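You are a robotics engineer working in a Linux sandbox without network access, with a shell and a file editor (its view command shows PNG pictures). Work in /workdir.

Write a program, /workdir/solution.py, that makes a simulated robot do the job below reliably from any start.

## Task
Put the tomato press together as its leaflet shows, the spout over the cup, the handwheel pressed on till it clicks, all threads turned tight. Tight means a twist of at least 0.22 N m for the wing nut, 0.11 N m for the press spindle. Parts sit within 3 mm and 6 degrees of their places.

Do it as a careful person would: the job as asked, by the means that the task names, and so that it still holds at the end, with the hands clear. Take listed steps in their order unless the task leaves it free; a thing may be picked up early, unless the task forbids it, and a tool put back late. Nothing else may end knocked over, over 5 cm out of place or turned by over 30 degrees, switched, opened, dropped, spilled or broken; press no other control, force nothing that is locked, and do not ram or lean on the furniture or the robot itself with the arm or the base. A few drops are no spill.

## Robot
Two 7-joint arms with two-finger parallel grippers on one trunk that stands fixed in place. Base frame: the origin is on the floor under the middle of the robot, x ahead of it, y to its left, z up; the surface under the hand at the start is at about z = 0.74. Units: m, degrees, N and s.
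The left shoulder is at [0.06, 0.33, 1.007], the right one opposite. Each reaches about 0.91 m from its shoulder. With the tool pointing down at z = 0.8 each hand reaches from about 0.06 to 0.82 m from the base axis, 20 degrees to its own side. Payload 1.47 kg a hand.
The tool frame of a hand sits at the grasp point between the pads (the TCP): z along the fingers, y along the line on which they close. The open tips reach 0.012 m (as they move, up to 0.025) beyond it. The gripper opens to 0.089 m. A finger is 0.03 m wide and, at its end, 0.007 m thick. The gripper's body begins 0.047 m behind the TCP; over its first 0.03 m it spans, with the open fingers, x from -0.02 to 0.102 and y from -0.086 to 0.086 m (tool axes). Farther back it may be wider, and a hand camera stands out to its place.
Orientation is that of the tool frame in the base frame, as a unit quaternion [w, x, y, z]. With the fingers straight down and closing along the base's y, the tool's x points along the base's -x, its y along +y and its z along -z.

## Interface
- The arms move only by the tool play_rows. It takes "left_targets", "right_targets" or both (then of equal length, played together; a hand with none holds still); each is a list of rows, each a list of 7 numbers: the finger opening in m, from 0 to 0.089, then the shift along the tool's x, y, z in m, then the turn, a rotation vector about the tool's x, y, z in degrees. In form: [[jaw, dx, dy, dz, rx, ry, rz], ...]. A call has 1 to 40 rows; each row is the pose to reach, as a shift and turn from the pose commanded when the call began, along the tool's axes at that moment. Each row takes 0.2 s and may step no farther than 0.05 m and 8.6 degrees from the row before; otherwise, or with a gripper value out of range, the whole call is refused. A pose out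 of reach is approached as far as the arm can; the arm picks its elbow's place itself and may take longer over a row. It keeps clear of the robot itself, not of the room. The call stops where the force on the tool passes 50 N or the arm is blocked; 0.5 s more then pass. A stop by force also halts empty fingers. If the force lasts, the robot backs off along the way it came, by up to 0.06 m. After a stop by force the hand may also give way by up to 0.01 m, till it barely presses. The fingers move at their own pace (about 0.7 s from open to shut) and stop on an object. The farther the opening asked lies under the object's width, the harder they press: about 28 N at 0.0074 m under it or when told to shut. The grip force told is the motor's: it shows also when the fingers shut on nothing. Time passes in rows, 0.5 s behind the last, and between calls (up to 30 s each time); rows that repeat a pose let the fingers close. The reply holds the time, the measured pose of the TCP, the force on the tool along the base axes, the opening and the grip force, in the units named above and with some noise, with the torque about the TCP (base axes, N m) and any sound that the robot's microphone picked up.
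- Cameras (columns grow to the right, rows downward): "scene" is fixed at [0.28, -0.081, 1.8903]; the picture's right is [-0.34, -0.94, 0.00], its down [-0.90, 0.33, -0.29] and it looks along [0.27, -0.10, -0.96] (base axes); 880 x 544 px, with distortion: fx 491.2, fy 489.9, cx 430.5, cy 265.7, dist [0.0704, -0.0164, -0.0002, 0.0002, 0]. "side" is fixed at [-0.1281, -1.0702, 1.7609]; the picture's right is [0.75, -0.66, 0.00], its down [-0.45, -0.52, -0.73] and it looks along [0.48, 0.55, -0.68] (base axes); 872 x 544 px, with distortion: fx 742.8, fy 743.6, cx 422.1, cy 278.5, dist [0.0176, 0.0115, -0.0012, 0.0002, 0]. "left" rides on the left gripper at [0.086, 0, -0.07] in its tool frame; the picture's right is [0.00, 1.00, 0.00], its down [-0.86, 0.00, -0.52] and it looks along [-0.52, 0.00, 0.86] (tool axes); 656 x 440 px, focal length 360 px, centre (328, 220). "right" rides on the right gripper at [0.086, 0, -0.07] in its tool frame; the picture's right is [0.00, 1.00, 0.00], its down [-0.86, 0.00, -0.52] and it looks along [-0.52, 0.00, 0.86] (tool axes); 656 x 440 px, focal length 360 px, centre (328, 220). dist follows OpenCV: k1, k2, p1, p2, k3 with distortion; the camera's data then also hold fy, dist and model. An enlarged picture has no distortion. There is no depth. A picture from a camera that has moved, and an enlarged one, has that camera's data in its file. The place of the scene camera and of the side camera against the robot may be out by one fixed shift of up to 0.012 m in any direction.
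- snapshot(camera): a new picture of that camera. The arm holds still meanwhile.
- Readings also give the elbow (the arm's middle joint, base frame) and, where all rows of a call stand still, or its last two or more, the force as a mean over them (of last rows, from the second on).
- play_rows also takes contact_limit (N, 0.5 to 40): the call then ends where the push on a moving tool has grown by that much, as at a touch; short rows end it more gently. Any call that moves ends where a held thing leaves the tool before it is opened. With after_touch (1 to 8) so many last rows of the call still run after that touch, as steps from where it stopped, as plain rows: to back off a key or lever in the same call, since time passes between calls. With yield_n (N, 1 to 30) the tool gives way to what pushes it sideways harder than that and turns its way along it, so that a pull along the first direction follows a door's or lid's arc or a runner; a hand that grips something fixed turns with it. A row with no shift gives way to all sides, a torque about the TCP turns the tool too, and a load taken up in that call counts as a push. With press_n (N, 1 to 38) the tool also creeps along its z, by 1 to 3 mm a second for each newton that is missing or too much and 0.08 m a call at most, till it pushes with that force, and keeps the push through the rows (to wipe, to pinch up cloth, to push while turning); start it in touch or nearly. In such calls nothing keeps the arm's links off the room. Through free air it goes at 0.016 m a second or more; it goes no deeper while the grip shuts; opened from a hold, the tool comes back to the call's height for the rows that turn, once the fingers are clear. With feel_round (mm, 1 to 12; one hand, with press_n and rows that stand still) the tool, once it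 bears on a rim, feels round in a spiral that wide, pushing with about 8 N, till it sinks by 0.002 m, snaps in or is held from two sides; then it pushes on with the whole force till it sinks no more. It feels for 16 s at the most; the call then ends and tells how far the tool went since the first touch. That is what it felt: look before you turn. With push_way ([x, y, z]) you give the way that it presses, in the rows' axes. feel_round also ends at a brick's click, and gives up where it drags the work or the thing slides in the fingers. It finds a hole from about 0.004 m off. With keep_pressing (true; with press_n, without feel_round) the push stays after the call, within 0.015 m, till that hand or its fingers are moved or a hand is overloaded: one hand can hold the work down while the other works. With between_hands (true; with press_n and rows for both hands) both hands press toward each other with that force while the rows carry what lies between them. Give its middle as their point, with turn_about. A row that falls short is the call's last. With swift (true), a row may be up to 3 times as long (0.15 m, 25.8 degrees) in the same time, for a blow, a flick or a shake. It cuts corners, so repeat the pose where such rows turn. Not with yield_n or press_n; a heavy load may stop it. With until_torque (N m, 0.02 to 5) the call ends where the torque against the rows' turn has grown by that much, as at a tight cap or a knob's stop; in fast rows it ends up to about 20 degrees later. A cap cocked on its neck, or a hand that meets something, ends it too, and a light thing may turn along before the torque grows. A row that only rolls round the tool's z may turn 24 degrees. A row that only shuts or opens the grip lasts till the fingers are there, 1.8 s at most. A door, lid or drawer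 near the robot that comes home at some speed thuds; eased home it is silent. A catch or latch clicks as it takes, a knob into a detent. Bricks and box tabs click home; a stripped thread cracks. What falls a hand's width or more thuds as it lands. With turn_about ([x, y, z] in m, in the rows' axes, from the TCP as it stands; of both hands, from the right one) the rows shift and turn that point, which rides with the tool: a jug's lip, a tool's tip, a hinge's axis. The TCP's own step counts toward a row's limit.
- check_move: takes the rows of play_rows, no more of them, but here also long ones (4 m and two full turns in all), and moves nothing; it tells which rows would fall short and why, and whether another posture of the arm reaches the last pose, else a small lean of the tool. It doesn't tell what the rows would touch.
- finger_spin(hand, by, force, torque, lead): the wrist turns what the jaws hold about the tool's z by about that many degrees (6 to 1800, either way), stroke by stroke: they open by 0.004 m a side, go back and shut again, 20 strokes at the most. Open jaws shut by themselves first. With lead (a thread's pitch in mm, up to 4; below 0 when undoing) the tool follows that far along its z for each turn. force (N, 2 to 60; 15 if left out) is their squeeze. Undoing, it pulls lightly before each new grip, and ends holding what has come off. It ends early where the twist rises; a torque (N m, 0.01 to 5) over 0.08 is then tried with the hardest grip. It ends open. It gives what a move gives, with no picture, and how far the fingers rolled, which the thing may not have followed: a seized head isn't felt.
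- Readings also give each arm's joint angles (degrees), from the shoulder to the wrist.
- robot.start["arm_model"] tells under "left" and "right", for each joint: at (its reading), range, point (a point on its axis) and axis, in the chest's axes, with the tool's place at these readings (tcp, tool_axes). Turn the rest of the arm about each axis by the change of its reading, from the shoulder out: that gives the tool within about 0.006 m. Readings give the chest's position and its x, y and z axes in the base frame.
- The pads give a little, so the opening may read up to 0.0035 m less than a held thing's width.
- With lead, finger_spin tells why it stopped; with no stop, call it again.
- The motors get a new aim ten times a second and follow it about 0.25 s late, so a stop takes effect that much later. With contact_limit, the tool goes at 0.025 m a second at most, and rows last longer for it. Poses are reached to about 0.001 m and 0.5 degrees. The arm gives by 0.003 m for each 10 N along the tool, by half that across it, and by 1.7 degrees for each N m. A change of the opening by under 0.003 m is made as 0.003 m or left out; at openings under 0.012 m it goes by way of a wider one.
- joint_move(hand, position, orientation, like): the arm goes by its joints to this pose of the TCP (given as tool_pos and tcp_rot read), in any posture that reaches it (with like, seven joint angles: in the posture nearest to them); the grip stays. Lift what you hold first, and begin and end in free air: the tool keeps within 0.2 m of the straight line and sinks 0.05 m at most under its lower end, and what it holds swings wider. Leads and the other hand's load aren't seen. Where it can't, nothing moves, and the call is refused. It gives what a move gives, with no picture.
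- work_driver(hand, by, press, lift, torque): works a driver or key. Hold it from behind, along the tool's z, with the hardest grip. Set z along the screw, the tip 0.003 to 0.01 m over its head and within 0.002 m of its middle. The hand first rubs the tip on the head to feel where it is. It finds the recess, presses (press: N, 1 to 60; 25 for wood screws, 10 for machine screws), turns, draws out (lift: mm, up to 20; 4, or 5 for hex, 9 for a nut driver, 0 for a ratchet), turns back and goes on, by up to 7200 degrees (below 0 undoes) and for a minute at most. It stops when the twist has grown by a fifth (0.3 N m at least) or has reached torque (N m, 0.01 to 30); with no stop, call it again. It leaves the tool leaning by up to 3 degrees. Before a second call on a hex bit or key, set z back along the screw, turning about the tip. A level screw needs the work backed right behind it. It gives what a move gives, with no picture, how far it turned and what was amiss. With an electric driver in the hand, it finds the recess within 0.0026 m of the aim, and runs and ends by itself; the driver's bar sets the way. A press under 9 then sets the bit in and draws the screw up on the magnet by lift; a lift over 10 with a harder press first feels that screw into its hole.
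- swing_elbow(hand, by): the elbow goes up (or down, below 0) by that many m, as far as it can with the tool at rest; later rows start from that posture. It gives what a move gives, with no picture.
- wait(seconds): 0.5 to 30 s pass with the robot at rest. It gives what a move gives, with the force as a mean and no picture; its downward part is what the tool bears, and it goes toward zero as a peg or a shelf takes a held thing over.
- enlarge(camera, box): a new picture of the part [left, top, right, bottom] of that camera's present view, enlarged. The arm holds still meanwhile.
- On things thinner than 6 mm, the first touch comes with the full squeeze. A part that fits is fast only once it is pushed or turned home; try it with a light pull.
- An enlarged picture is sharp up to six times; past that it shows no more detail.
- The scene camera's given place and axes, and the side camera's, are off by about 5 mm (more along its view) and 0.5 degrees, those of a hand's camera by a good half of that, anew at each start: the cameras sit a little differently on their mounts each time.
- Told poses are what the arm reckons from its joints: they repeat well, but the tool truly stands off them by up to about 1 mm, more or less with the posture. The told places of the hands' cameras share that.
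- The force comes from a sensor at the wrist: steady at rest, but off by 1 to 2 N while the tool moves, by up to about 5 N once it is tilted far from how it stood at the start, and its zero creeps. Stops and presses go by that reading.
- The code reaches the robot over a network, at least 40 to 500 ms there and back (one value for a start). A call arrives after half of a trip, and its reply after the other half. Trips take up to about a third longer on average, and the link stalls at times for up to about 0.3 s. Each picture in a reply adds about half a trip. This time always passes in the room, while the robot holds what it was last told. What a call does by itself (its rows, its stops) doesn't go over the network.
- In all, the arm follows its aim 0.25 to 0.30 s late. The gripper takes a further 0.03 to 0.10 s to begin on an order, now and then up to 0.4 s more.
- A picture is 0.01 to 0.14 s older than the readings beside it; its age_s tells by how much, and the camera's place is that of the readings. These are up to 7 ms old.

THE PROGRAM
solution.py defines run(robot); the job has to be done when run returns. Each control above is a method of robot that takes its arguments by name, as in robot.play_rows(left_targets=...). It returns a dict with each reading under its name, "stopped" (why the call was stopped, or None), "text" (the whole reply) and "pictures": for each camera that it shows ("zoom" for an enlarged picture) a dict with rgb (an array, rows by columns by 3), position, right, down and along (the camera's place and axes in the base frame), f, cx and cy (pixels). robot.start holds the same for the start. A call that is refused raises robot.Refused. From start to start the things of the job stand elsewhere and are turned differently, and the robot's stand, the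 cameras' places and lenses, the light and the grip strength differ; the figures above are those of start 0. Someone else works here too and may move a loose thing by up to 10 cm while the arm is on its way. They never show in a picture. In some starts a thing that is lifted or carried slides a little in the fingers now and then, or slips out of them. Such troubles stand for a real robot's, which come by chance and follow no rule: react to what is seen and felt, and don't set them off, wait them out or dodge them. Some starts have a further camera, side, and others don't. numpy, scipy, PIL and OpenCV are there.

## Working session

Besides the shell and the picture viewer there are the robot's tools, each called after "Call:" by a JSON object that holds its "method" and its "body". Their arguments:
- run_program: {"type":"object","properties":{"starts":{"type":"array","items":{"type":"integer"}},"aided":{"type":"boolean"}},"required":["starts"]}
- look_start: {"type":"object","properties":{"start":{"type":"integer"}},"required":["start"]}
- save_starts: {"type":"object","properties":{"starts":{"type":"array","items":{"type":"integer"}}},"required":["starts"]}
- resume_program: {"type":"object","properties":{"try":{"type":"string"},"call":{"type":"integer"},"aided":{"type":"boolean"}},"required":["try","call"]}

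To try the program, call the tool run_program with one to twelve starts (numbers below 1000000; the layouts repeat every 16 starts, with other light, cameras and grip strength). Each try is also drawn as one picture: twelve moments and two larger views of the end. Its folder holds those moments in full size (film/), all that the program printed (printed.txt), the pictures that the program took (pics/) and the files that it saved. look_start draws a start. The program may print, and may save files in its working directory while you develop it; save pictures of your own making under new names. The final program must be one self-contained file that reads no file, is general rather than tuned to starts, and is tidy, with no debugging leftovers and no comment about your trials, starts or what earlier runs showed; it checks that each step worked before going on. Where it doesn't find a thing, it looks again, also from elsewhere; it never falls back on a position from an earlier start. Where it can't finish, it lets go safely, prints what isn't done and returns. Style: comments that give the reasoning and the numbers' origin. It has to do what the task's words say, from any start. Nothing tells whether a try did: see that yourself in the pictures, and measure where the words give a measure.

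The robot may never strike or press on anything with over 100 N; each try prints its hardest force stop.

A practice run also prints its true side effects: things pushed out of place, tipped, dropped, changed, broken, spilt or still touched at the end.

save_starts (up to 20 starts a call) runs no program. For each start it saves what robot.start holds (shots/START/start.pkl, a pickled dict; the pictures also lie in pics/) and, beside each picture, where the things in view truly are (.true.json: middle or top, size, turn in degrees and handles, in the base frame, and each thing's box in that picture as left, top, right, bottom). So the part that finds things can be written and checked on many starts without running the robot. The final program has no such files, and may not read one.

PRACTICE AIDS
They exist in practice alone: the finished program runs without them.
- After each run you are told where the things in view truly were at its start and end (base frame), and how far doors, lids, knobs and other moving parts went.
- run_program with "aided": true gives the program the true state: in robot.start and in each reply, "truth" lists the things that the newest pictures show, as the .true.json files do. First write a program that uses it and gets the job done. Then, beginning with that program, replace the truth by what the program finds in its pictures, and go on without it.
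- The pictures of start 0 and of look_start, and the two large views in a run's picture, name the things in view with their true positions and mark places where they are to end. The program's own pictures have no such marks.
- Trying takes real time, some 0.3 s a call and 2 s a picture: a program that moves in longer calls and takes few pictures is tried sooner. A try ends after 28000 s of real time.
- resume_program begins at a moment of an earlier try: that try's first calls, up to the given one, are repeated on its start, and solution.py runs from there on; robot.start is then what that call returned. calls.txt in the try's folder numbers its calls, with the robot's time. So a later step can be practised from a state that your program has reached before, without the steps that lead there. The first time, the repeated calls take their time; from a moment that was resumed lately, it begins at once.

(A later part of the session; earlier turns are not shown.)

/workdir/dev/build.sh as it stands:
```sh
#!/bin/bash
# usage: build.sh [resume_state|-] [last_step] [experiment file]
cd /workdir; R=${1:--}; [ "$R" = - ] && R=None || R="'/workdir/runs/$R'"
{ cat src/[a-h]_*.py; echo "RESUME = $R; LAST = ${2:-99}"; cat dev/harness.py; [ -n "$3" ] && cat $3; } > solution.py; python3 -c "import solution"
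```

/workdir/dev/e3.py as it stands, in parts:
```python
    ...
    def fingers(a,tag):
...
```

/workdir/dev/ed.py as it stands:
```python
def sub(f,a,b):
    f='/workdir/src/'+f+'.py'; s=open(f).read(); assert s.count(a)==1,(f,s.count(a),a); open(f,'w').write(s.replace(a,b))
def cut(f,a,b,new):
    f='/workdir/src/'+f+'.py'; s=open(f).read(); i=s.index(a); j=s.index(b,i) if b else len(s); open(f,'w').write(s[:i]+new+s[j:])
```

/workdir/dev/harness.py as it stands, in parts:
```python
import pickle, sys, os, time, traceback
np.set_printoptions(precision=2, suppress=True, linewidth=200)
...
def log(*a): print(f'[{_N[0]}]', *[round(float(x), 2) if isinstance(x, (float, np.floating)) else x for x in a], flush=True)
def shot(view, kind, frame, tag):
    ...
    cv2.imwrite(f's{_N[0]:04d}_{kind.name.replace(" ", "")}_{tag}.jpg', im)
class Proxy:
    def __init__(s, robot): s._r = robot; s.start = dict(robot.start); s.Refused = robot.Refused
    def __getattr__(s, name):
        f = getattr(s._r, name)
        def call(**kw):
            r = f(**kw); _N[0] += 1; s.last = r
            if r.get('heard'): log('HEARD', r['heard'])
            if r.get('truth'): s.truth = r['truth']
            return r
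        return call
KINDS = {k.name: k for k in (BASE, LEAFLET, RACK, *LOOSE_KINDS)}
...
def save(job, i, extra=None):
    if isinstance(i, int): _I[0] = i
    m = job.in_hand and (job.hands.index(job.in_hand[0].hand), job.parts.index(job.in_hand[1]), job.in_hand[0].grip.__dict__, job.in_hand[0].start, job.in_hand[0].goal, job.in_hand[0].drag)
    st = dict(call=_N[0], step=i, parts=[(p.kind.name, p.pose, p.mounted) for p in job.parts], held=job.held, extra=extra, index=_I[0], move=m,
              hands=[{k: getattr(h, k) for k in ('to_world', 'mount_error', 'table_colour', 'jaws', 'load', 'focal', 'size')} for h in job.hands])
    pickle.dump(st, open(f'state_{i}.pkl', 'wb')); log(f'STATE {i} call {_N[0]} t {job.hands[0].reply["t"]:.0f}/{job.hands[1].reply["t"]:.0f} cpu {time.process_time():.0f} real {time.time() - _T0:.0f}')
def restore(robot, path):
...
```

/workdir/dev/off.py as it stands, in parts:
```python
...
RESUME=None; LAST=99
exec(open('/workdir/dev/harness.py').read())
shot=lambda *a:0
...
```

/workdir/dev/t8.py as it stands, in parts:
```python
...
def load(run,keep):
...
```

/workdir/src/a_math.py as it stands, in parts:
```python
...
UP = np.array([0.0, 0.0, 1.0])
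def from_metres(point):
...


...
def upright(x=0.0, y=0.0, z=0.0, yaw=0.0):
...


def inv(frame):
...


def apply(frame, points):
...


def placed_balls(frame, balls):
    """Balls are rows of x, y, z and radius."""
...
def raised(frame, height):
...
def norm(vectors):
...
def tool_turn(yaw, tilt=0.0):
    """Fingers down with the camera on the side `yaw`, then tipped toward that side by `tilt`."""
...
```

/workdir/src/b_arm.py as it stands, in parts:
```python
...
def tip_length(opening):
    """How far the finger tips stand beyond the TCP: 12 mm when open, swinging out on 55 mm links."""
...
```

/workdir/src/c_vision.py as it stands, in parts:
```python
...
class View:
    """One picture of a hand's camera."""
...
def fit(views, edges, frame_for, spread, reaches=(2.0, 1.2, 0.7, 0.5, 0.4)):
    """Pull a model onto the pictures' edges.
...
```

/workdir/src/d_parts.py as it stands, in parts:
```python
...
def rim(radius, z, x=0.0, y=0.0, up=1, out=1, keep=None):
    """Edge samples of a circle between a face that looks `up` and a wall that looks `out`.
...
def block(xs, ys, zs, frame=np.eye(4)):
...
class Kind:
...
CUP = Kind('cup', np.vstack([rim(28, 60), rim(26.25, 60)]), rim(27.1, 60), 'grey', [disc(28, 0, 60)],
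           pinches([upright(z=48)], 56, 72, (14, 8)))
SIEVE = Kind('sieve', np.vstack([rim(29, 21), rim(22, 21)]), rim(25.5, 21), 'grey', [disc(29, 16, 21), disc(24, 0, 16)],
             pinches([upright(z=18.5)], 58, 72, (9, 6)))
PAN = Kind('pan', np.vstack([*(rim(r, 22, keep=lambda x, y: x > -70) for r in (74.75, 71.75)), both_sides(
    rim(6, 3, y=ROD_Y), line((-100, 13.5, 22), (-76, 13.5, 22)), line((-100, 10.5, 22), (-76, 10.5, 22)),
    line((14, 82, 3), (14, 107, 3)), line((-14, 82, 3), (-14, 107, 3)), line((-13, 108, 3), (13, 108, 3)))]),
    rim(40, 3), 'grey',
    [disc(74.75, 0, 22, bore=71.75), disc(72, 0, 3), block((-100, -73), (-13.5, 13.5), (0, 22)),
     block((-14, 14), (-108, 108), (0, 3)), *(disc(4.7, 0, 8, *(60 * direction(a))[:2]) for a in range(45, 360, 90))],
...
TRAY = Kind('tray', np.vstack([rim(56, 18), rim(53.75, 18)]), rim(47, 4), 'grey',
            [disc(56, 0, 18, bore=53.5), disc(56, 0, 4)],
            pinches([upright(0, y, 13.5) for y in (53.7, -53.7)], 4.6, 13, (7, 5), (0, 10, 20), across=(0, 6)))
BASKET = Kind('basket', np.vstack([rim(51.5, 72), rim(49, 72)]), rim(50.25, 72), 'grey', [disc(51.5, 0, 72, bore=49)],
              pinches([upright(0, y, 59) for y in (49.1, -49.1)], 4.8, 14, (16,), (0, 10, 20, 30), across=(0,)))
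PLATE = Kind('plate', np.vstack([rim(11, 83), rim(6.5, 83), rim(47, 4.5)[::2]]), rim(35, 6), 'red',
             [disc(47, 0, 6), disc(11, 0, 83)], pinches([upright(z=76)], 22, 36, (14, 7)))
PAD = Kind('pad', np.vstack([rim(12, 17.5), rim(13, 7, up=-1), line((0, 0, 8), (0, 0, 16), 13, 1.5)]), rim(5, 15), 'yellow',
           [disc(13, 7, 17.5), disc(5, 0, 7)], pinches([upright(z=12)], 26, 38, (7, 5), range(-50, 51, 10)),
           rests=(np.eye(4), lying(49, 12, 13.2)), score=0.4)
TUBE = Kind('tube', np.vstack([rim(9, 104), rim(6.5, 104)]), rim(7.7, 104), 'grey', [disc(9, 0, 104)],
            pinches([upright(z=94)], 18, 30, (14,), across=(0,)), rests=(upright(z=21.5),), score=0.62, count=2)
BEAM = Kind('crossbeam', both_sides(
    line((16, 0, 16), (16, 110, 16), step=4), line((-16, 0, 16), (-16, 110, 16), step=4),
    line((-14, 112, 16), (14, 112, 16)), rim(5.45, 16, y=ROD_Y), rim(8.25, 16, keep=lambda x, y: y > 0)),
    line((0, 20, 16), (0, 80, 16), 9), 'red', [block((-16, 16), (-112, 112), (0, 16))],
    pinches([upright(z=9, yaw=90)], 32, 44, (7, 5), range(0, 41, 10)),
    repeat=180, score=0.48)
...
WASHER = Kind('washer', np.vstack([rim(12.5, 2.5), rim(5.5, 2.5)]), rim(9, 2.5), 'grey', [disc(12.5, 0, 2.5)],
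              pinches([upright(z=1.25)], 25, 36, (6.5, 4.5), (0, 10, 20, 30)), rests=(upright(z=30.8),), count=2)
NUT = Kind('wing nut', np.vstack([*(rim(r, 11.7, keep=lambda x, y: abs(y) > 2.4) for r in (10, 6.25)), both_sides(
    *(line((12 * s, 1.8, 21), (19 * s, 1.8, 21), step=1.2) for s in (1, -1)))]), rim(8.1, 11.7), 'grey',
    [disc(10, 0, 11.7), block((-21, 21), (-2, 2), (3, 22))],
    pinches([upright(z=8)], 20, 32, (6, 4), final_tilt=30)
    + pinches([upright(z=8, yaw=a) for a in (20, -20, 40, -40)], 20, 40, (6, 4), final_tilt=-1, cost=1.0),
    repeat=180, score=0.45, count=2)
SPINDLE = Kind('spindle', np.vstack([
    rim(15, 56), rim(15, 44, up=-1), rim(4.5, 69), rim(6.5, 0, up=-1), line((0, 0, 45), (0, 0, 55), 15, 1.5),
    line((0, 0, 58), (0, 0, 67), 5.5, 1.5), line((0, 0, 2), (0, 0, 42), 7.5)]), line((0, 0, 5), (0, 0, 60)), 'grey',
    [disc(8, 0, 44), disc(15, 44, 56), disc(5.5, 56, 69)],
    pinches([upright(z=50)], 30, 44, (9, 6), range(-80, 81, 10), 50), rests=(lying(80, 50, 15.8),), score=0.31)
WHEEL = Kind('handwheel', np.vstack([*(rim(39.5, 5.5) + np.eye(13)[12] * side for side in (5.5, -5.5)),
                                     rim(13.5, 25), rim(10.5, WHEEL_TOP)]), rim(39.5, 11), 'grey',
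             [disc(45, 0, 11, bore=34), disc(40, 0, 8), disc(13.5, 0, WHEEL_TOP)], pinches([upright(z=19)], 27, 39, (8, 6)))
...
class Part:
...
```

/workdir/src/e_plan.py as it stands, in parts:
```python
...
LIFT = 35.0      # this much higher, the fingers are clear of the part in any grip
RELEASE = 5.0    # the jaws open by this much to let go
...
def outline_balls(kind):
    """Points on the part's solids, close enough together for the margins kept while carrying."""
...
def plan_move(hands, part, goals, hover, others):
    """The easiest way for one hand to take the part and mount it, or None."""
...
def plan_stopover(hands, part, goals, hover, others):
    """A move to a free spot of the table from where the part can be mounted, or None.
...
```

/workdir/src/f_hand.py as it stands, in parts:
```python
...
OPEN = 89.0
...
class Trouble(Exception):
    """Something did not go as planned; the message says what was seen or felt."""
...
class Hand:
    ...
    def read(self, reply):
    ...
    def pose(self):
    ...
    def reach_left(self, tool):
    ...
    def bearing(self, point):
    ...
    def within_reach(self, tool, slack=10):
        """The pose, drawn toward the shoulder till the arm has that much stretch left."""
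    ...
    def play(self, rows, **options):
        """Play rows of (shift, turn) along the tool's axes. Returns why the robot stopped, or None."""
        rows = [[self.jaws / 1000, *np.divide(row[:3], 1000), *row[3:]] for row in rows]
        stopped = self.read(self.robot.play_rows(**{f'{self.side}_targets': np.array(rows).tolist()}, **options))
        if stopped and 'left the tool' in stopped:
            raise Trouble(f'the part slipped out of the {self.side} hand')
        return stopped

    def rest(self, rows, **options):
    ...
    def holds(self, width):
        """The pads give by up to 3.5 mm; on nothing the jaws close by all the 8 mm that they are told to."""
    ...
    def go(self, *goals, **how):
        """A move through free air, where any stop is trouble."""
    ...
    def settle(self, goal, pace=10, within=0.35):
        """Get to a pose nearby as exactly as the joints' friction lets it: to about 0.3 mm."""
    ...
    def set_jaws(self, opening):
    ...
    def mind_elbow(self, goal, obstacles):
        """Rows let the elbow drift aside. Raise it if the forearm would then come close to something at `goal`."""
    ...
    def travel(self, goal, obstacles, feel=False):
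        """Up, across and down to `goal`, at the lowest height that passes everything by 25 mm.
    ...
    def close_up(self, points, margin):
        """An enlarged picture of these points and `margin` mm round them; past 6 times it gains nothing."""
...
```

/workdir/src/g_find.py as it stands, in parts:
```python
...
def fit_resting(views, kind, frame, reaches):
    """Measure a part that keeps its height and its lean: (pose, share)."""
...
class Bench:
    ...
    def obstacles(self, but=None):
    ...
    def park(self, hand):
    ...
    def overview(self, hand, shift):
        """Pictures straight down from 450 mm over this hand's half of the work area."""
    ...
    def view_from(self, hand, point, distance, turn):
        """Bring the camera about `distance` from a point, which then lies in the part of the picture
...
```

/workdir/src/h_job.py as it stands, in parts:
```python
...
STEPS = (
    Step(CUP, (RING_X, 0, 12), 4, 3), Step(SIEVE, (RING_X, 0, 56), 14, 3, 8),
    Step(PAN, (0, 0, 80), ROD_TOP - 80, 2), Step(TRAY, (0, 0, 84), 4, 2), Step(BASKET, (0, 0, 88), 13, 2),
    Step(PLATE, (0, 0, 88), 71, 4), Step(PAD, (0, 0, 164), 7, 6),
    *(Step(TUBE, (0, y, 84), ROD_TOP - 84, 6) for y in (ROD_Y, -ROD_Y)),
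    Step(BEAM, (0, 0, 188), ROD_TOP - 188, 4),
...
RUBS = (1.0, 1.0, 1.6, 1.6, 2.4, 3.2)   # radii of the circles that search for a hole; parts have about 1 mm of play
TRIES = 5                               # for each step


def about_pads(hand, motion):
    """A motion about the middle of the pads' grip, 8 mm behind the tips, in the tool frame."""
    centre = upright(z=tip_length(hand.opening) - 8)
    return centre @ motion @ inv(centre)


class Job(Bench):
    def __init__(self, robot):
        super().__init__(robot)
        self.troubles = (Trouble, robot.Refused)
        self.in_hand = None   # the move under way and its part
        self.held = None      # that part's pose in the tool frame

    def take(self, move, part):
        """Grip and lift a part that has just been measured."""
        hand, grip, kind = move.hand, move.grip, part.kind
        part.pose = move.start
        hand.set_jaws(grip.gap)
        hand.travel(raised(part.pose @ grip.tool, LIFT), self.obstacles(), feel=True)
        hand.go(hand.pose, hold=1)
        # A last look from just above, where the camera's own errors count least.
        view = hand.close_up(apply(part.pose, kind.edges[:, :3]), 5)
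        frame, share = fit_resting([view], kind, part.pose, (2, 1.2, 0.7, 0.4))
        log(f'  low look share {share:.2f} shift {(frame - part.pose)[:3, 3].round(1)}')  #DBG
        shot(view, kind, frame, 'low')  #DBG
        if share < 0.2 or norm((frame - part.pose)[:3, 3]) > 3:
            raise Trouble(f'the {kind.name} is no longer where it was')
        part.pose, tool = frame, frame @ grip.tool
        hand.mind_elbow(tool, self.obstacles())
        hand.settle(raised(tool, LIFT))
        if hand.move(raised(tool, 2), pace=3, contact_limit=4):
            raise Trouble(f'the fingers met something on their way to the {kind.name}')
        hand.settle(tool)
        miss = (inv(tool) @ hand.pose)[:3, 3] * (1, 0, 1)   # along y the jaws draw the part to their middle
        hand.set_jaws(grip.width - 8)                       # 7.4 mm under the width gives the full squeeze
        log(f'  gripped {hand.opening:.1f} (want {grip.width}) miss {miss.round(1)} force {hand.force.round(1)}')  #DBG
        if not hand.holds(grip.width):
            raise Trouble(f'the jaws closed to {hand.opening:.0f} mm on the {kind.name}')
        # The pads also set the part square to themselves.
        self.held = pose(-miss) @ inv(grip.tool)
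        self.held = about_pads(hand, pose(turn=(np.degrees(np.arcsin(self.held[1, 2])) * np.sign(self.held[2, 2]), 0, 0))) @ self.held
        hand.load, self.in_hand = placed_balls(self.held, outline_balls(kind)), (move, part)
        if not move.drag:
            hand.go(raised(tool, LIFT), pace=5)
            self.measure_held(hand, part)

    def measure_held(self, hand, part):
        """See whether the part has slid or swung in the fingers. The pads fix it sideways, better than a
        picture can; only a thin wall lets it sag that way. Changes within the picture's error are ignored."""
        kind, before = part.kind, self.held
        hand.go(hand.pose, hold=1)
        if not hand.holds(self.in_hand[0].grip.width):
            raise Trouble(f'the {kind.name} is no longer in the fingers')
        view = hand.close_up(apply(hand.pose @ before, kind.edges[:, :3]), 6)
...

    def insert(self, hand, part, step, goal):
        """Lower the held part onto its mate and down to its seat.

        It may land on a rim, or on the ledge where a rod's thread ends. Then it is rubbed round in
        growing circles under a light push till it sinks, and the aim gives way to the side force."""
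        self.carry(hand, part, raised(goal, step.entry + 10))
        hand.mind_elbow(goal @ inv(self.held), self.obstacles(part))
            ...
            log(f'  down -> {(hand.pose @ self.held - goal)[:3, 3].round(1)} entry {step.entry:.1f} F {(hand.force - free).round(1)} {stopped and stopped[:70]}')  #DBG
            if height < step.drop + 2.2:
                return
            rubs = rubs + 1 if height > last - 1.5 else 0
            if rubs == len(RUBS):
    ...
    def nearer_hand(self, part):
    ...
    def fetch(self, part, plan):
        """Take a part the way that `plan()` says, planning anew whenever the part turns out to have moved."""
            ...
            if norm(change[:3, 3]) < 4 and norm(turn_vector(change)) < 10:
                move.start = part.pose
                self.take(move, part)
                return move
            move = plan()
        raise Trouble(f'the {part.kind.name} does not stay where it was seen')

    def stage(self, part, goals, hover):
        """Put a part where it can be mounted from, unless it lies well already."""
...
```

```bash
cd /workdir/dev; cat > p.py <<'EOF'
from ed import *
cut('h_job', "    def take(self, move, part):", "    def insert(", '''    def take(self, move, part):
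        """Grip and lift a part that has just been measured. Tells whether it still was there."""
        hand, grip, kind = move.hand, move.grip, part.kind
        part.pose = move.start
        hand.set_jaws(grip.gap)
        hand.travel(raised(part.pose @ grip.tool, LIFT), self.obstacles(), feel=True)
        hand.go(hand.pose, hold=1)
        # A last look from just above, where the camera's own errors count least.
        view = hand.close_up(apply(part.pose, kind.edges[:, :3]), 5)
        frame, share = fit_resting([view], kind, part.pose, (2, 1.2, 0.7, 0.4))
        log(f'  low look share {share:.2f} shift {(frame - part.pose)[:3, 3].round(1)}')  #DBG
        shot(view, kind, frame, 'low')  #DBG
        if share < 0.25 or norm((frame - part.pose)[:3, 3]) > 3:
            hand.go(hand.within_reach(raised(hand.pose, LIFT), 2), pace=15)   # the jaws may open wide only up here
            return False
        part.pose, tool = frame, frame @ grip.tool
        tool = meddle(self, move, part, tool)  #DBG
        hand.mind_elbow(tool, self.obstacles())
        hand.settle(raised(tool, LIFT))
        if hand.move(raised(tool, 2), pace=3, contact_limit=4):
            raise Trouble(f'the fingers met something on their way to the {kind.name}')
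        hand.settle(tool)
        miss = (inv(tool) @ hand.pose)[:3, 3] * (1, 0, 1)   # along y the jaws draw the part to their middle
        hand.set_jaws(grip.width - 8)                       # 7.4 mm under the width gives the full squeeze
        log(f'  gripped {hand.opening:.1f} (want {grip.width}) miss {miss.round(1)} force {hand.force.round(1)}')  #DBG
        if not hand.holds(grip.width):
            raise Trouble(f'the jaws closed to {hand.opening:.0f} mm on the {kind.name}')
        # The pads also set the part square to themselves.
        self.held = pose(-miss) @ inv(grip.tool)
        self.held = about_pads(hand, pose(turn=(np.degrees(np.arcsin(self.held[1, 2])) * np.sign(self.held[2, 2]), 0, 0))) @ self.held
        hand.load, self.in_hand = placed_balls(self.held, outline_balls(kind)), (move, part)
        if not move.drag:
            hand.go(raised(tool, LIFT), pace=5)
            if self.measure_held(hand, part) > 4:
                raise Trouble(f'the {kind.name} has slid too far in the fingers to be carried')
        return True

    def measure_held(self, hand, part):
        """See whether the part has slid or swung in the fingers, and tell by how much it has slid."""
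        kind = part.kind
        hand.go(hand.pose, hold=1)
        if not hand.holds(self.in_hand[0].grip.width):
            raise Trouble(f'the {kind.name} is no longer in the fingers')
        points = apply(hand.pose @ self.held, kind.edges[:, :3])
        view = hand.close_up(np.vstack([points, points - MOST_SLIDE * UP]), 5)
        note('held', kind=kind.name, held=self.held, pose=hand.pose, opening=hand.opening)  #DBG
        self.held, slide = fit_held(view, kind, hand.pose, self.held)
        log(f'  held slide {slide:.1f} width {hand.opening:.1f} F {hand.force.round(1)}')  #DBG
        shot(view, kind, hand.pose @ self.held, 'held')  #DBG
        hand.load = placed_balls(self.held, outline_balls(kind))
        part.pose = hand.pose @ self.held
        return slide

    def carry(self, hand, part, goal):
        """Bring the part to `goal`. As far as the arm reaches, it first stops higher, in case the part has slid."""
        tool = goal @ inv(self.held)
        rise = next((rise for rise in (15, 10, 5) if hand.reach_left(raised(tool, rise)) > 2), 0)
        hand.travel(raised(tool, rise), self.obstacles(part))
        self.measure_held(hand, part)

    def height_over(self, hand, goal):
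        return (hand.pose @ self.held - goal)[2, 3]

    def let_go(self, hand, part):
        part.pose = hand.pose @ self.held
        hand.load, self.in_hand, self.held = hand.load[:0], None, None
        hand.set_jaws(hand.opening + RELEASE)
        hand.go(hand.within_reach(raised(hand.pose, LIFT), 2), pace=8)

    def set_down(self, hand, part, spot):
        self.carry(hand, part, raised(spot, LIFT - 15))
        hand.settle(raised(spot, LIFT - 15) @ inv(self.held), within=0.6)
        hand.move(raised(spot, -4) @ inv(self.held), pace=1.5, contact_limit=2)
        log(f'  set down at {self.height_over(hand, spot):.1f}')  #DBG
        self.let_go(hand, part)
        part.pose = spot

''')
sub('h_job', "            if height < step.drop + 2.2:\n                return\n", """            # Before any rubbing, a picture tells whether it only seems high because it has slid in the fingers.
            if height > step.drop + 2.2 and last == np.inf:
                self.measure_held(hand, part)
                height = self.height_over(hand, goal)
            if height < step.drop + 2.2:
                return
""")
sub('h_job', """                move.start = part.pose
                self.take(move, part)
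                return move
            move = plan()
""", """                move.start = part.pose
                if self.take(move, part):
                    return move
            move = plan()
""")
cut('h_job', "def about_pads(", "class Job(", '''MOST_SLIDE = 20                         # a part that slides farther drops out of the deepest grip


def about_pads(hand, motion):
    """A motion about the middle of the pads' grip, 8 mm behind the tips, in the tool frame."""
    centre = upright(z=tip_length(hand.opening) - 8)
    return centre @ motion @ inv(centre)


def fit_held(view, kind, tool, held):
    """The pose of a held part in the tool frame as this picture shows it, and how far it has slid down.

    The pads fix it sideways, better than a picture can; only a thin wall lets it sag that way.
    Changes within the picture's error are ignored."""
    fits = []
    for start in range(0, MOST_SLIDE + 1, 4):
        found = np.zeros(6)

        def held_for(x):
            return about_pads(view.hand, pose(x[:3] - (start + x[3]) * tool[2, :3], (x[4], x[5], 0))) @ held

        def frame_for(x):
            found[:] = x
            return tool @ held_for(x)

        _, share = fit([view], kind.edges, frame_for, (0.3, 0.5, 0.3, 3, 4 if view.opening < 10 else 0.1, 4),
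                       (3, 2, 1.2, 0.7, 0.4))
        slide = start + found[3]
        changed = abs(slide) > 1.5 or norm(found[4:]) > 1.5
        fits.append((share - 0.1 * (abs(slide) > 3), held_for(found * (1, 0, 1, 1, 1, 1)) if changed else held, slide))
        log(f'     start {start} share {share:.2f} slide {slide:.1f} x {found.round(1)}')  #DBG
    return max(fits, key=lambda entry: entry[0])[1:]


''')
sub('h_job', "TRIES = 5                               # for each step\n\n\n", "TRIES = 5                               # for each step\n")
sub('f_hand', "            raise Trouble(f'the part slipped out of the {self.side} hand')", "            log(stopped[:80], 'of', len(rows), 'at', self.pose[:3, 3].round())  #DBG\n            raise Trouble(f'the part slipped out of the {self.side} hand')")
EOF
python3 p.py
python3 - <<'EOF'
s=open('/workdir/dev/harness.py').read()
s=s.replace("class Proxy:", '''def note(tag, **kw):
    with open('notes.pkl', 'ab') as f: pickle.dump(dict(tag=tag, call=_N[0], **kw), f)
def meddle(job, move, part, tool): return tool
_view_init = View.__init__
def _noted(s, picture, hand):
    _view_init(s, picture, hand)
    if 'robot' in hand.__dict__ and isinstance(hand.robot, Proxy): note('view', side=hand.side, told=hand.told, opening=hand.opening, to_world=hand.to_world, mount_error=hand.mount_error, table_colour=hand.table_colour, truth=hand.robot.last.get('truth'))
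View.__init__ = _noted
class Proxy:''')
s=s.replace("real {time.time() - _T0:.0f}')","real {time.time() - _T0:.0f} MB {resource.getrusage(resource.RUSAGE_SELF).ru_maxrss // 1024}')").replace("import pickle, sys,","import resource, pickle, sys,")
open('/workdir/dev/harness.py','w').write(s)
EOF
cat > x6.py <<'EOF'
# drop statistics: every part is taken (half of them higher than the program thinks), carried and dropped on the way
NAMES={'juice cup':CUP,'seed sieve':SIEVE,'juice pan':PAN,'drain tray':TRAY,'press basket':BASKET,'pressing plate':PLATE,'thrust pad':PAD,'spacer tube':TUBE,'crossbeam':BEAM,'washer':WASHER,'wing nut':NUT,'press spindle':SPINDLE,'handwheel':WHEEL}
rng=np.random.default_rng()
MOST={CUP:18,SIEVE:4,PAN:10,TRAY:7,BASKET:20,PLATE:14,PAD:5,TUBE:16,BEAM:5,WASHER:2,NUT:3,SPINDLE:4,WHEEL:8}
def meddle(job, move, part, tool):
    up = 0 if move.drag or rng.random() < 0.4 else rng.uniform(0.3, 1) * MOST[part.kind]
    note('meddle', up=up); log('MEDDLE', up)
    return raised(tool, up)
def drop_on_way(job, hand, goal, row):
    play = hand.play; count = [0]
    def dropping(rows, **o):
        rows = list(rows)
        if count[0] + len(rows) <= row: count[0] += len(rows); return play(rows, **o)
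        k = row - count[0]; rows = (rows + rows[-1:] * 3)[:k + 3]
        t = [[(hand.jaws if i < k else min(OPEN, hand.opening + 8)) / 1000, *np.divide(r[:3], 1000), *r[3:]] for i, r in enumerate(rows)]
        hand.jaws = t[-1][0] * 1000
        hand.read(hand.robot.play_rows(**{f'{hand.side}_targets': np.array(t).tolist()}))
        raise Trouble('dropped')
    hand.play = dropping
    try: hand.travel(goal, job.obstacles(job.in_hand[1])); hand.rest(20)
    except Trouble as e: log('  ', e, 'row', row, 'at', hand.pose[:3, 3].round())
    del hand.play
def world(job, t): return apply(job.hands[1].to_world, from_metres(t['centre']))
def experiment(job, robot, st):
    save(job, 0); known = []
    for step in STEPS:
        kind = step.kind; hand = None
        part = [p for p in job.parts if p.kind is kind and not p.mounted][0]; origin = part.middle
        goal = upright(*step.place); hover = step.entry - step.drop + 10
        goals = [raised(goal, step.drop) @ upright(yaw=yaw) for yaw in (range(0, 180, 15) if kind is NUT else (0,))]
        try:
            if kind is BEAM: job.stage(part, goals, hover)
            def plan():
                m = plan_move(job.hands, part, goals, hover, job.others(part))
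                return m or plan_stopover(job.hands, part, goals, hover, job.others(part))
            try: job.fetch(part, plan)
            except Trouble as e:
                log('TROUBLE', e)
                if 'slid too far' not in str(e): raise
            move = job.in_hand[0]; hand = move.hand
            drop_on_way(job, hand, raised(move.goal, hover) @ inv(job.held), int(rng.integers(2, 11)))
        except job.troubles as e: log('TROUBLE', e)
        try:
            for h in job.hands:
                if len(h.load) or h is hand: h.load = h.load[:0]; h.set_jaws(h.opening + 8); hand = h
            job.in_hand = job.held = None
            if hand is None:
                for h in job.hands: h.move(h.within_reach(raised(h.pose, 40), 2), pace=8)
                part.mounted = True; continue
            hand.go(hand.within_reach(raised(hand.pose, max(0, 200 - hand.pose[2, 3]))))
            job.park(hand); robot.wait(seconds=3)
            truth = robot.snapshot(camera='scene').get('truth') or []
            truth = truth['things'] if isinstance(truth, dict) else truth
            mine = [t for t in truth if NAMES.get(t['name']) is kind]
            others = [p.middle for p in job.others(part) if p.kind is kind or p.kind.name == 'x' + kind.name]
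            mine.sort(key=lambda t: -min([norm((world(job, t) - o)[:2]) for o in others] + [1e3]))
            job.parts.remove(part)
            if not mine: log('LANDED', kind.name, 'not in view'); continue
            t = mine[0]; c = world(job, t); size = np.array(t['size']) * 1000
            log('LANDED', kind.name, 'tilt', t['tilt'], 'yaw', t['yaw'], 'z', (np.array(t['foot_top_z']) * 1000 - 740).round(), 'at', c.round(), 'way', norm((c - origin)[:2]).round(), 'size', size)
            top = t['foot_top_z'][1] * 1000 - 740
            dummy = Kind('x' + kind.name, rim(5, 1), rim(5, 1), 'grey', [block((-size[0] / 2, size[0] / 2), (-size[1] / 2, size[1] / 2), (0, top))])
            KINDS[dummy.name] = dummy
            job.parts.append(Part(dummy, upright(*c[:2], 0, t['yaw']), True))
            if abs(c[0]) < 350 and abs(c[1]) < 570 and top > 0 and (t['tilt'] > 3 or t['foot_top_z'][0] > 0.742 or kind is WASHER):
                hand = job.nearer_hand(job.parts[-1])
                for swing in (0, 70):
                    job.view_from(hand, c, max(175, 2.2 * (kind.radius + 20)), tool_turn(hand.bearing(c) + swing, 20))
                    v = hand.close_up(np.array([c]), kind.radius + 20); note('landed', kind=kind.name, truth=t, centre=c)
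                    cv2.imwrite(f'L{_N[0]:04d}_{kind.name.replace(" ", "")}.jpg', v.rgb[..., ::-1])
        except job.troubles as e: log('TROUBLE after', e)
    note('overview')
    for hand in job.hands: job.overview(hand, (0, 0))
    for hand in job.hands: job.park(hand)
    note('end', truth=robot.snapshot(camera='scene').get('truth'))
    job.parts = [p for p in job.parts if not p.kind.name.startswith('x')]
    save(job, 'dropped')
EOF
cd ..; dev/build.sh - 99 dev/x6.py; grep -n "truth" dev/e*.py dev/x[1-5].py | head -5
```

```text
dev/e4.py:8:        print(n,[ (t['name'],t['centre'],t['yaw'],t['tilt']) for t in r.get('truth',[]) if t['name'] in('juice pan','crossbeam')])
dev/e5.py:6:    def truth(name,cam='right'):
dev/e5.py:7:        r=robot.snapshot(camera=cam); t=[t for t in r['truth'] if t['name']==name]; print('TRUTH',t[0]['centre'],t[0]['yaw'],t[0]['tilt'],t[0]['foot_top_z']) if t else print('TRUTH none'); return t[0] if t else None
dev/e5.py:28:        t=truth('juice pan','side'); y=np.radians(t['yaw']+90); return np.array(t['centre'][:2])+0.0175*np.array([np.cos(y),np.sin(y)])+0.0685*u
dev/e5.py:33:    R.move(R.cp+[0,0,0.04],hold=3); R.snap('pan2'); r=robot.wait(seconds=1); print(r['right_mean force'],r['right_ft_torque']); truth('juice pan')
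```

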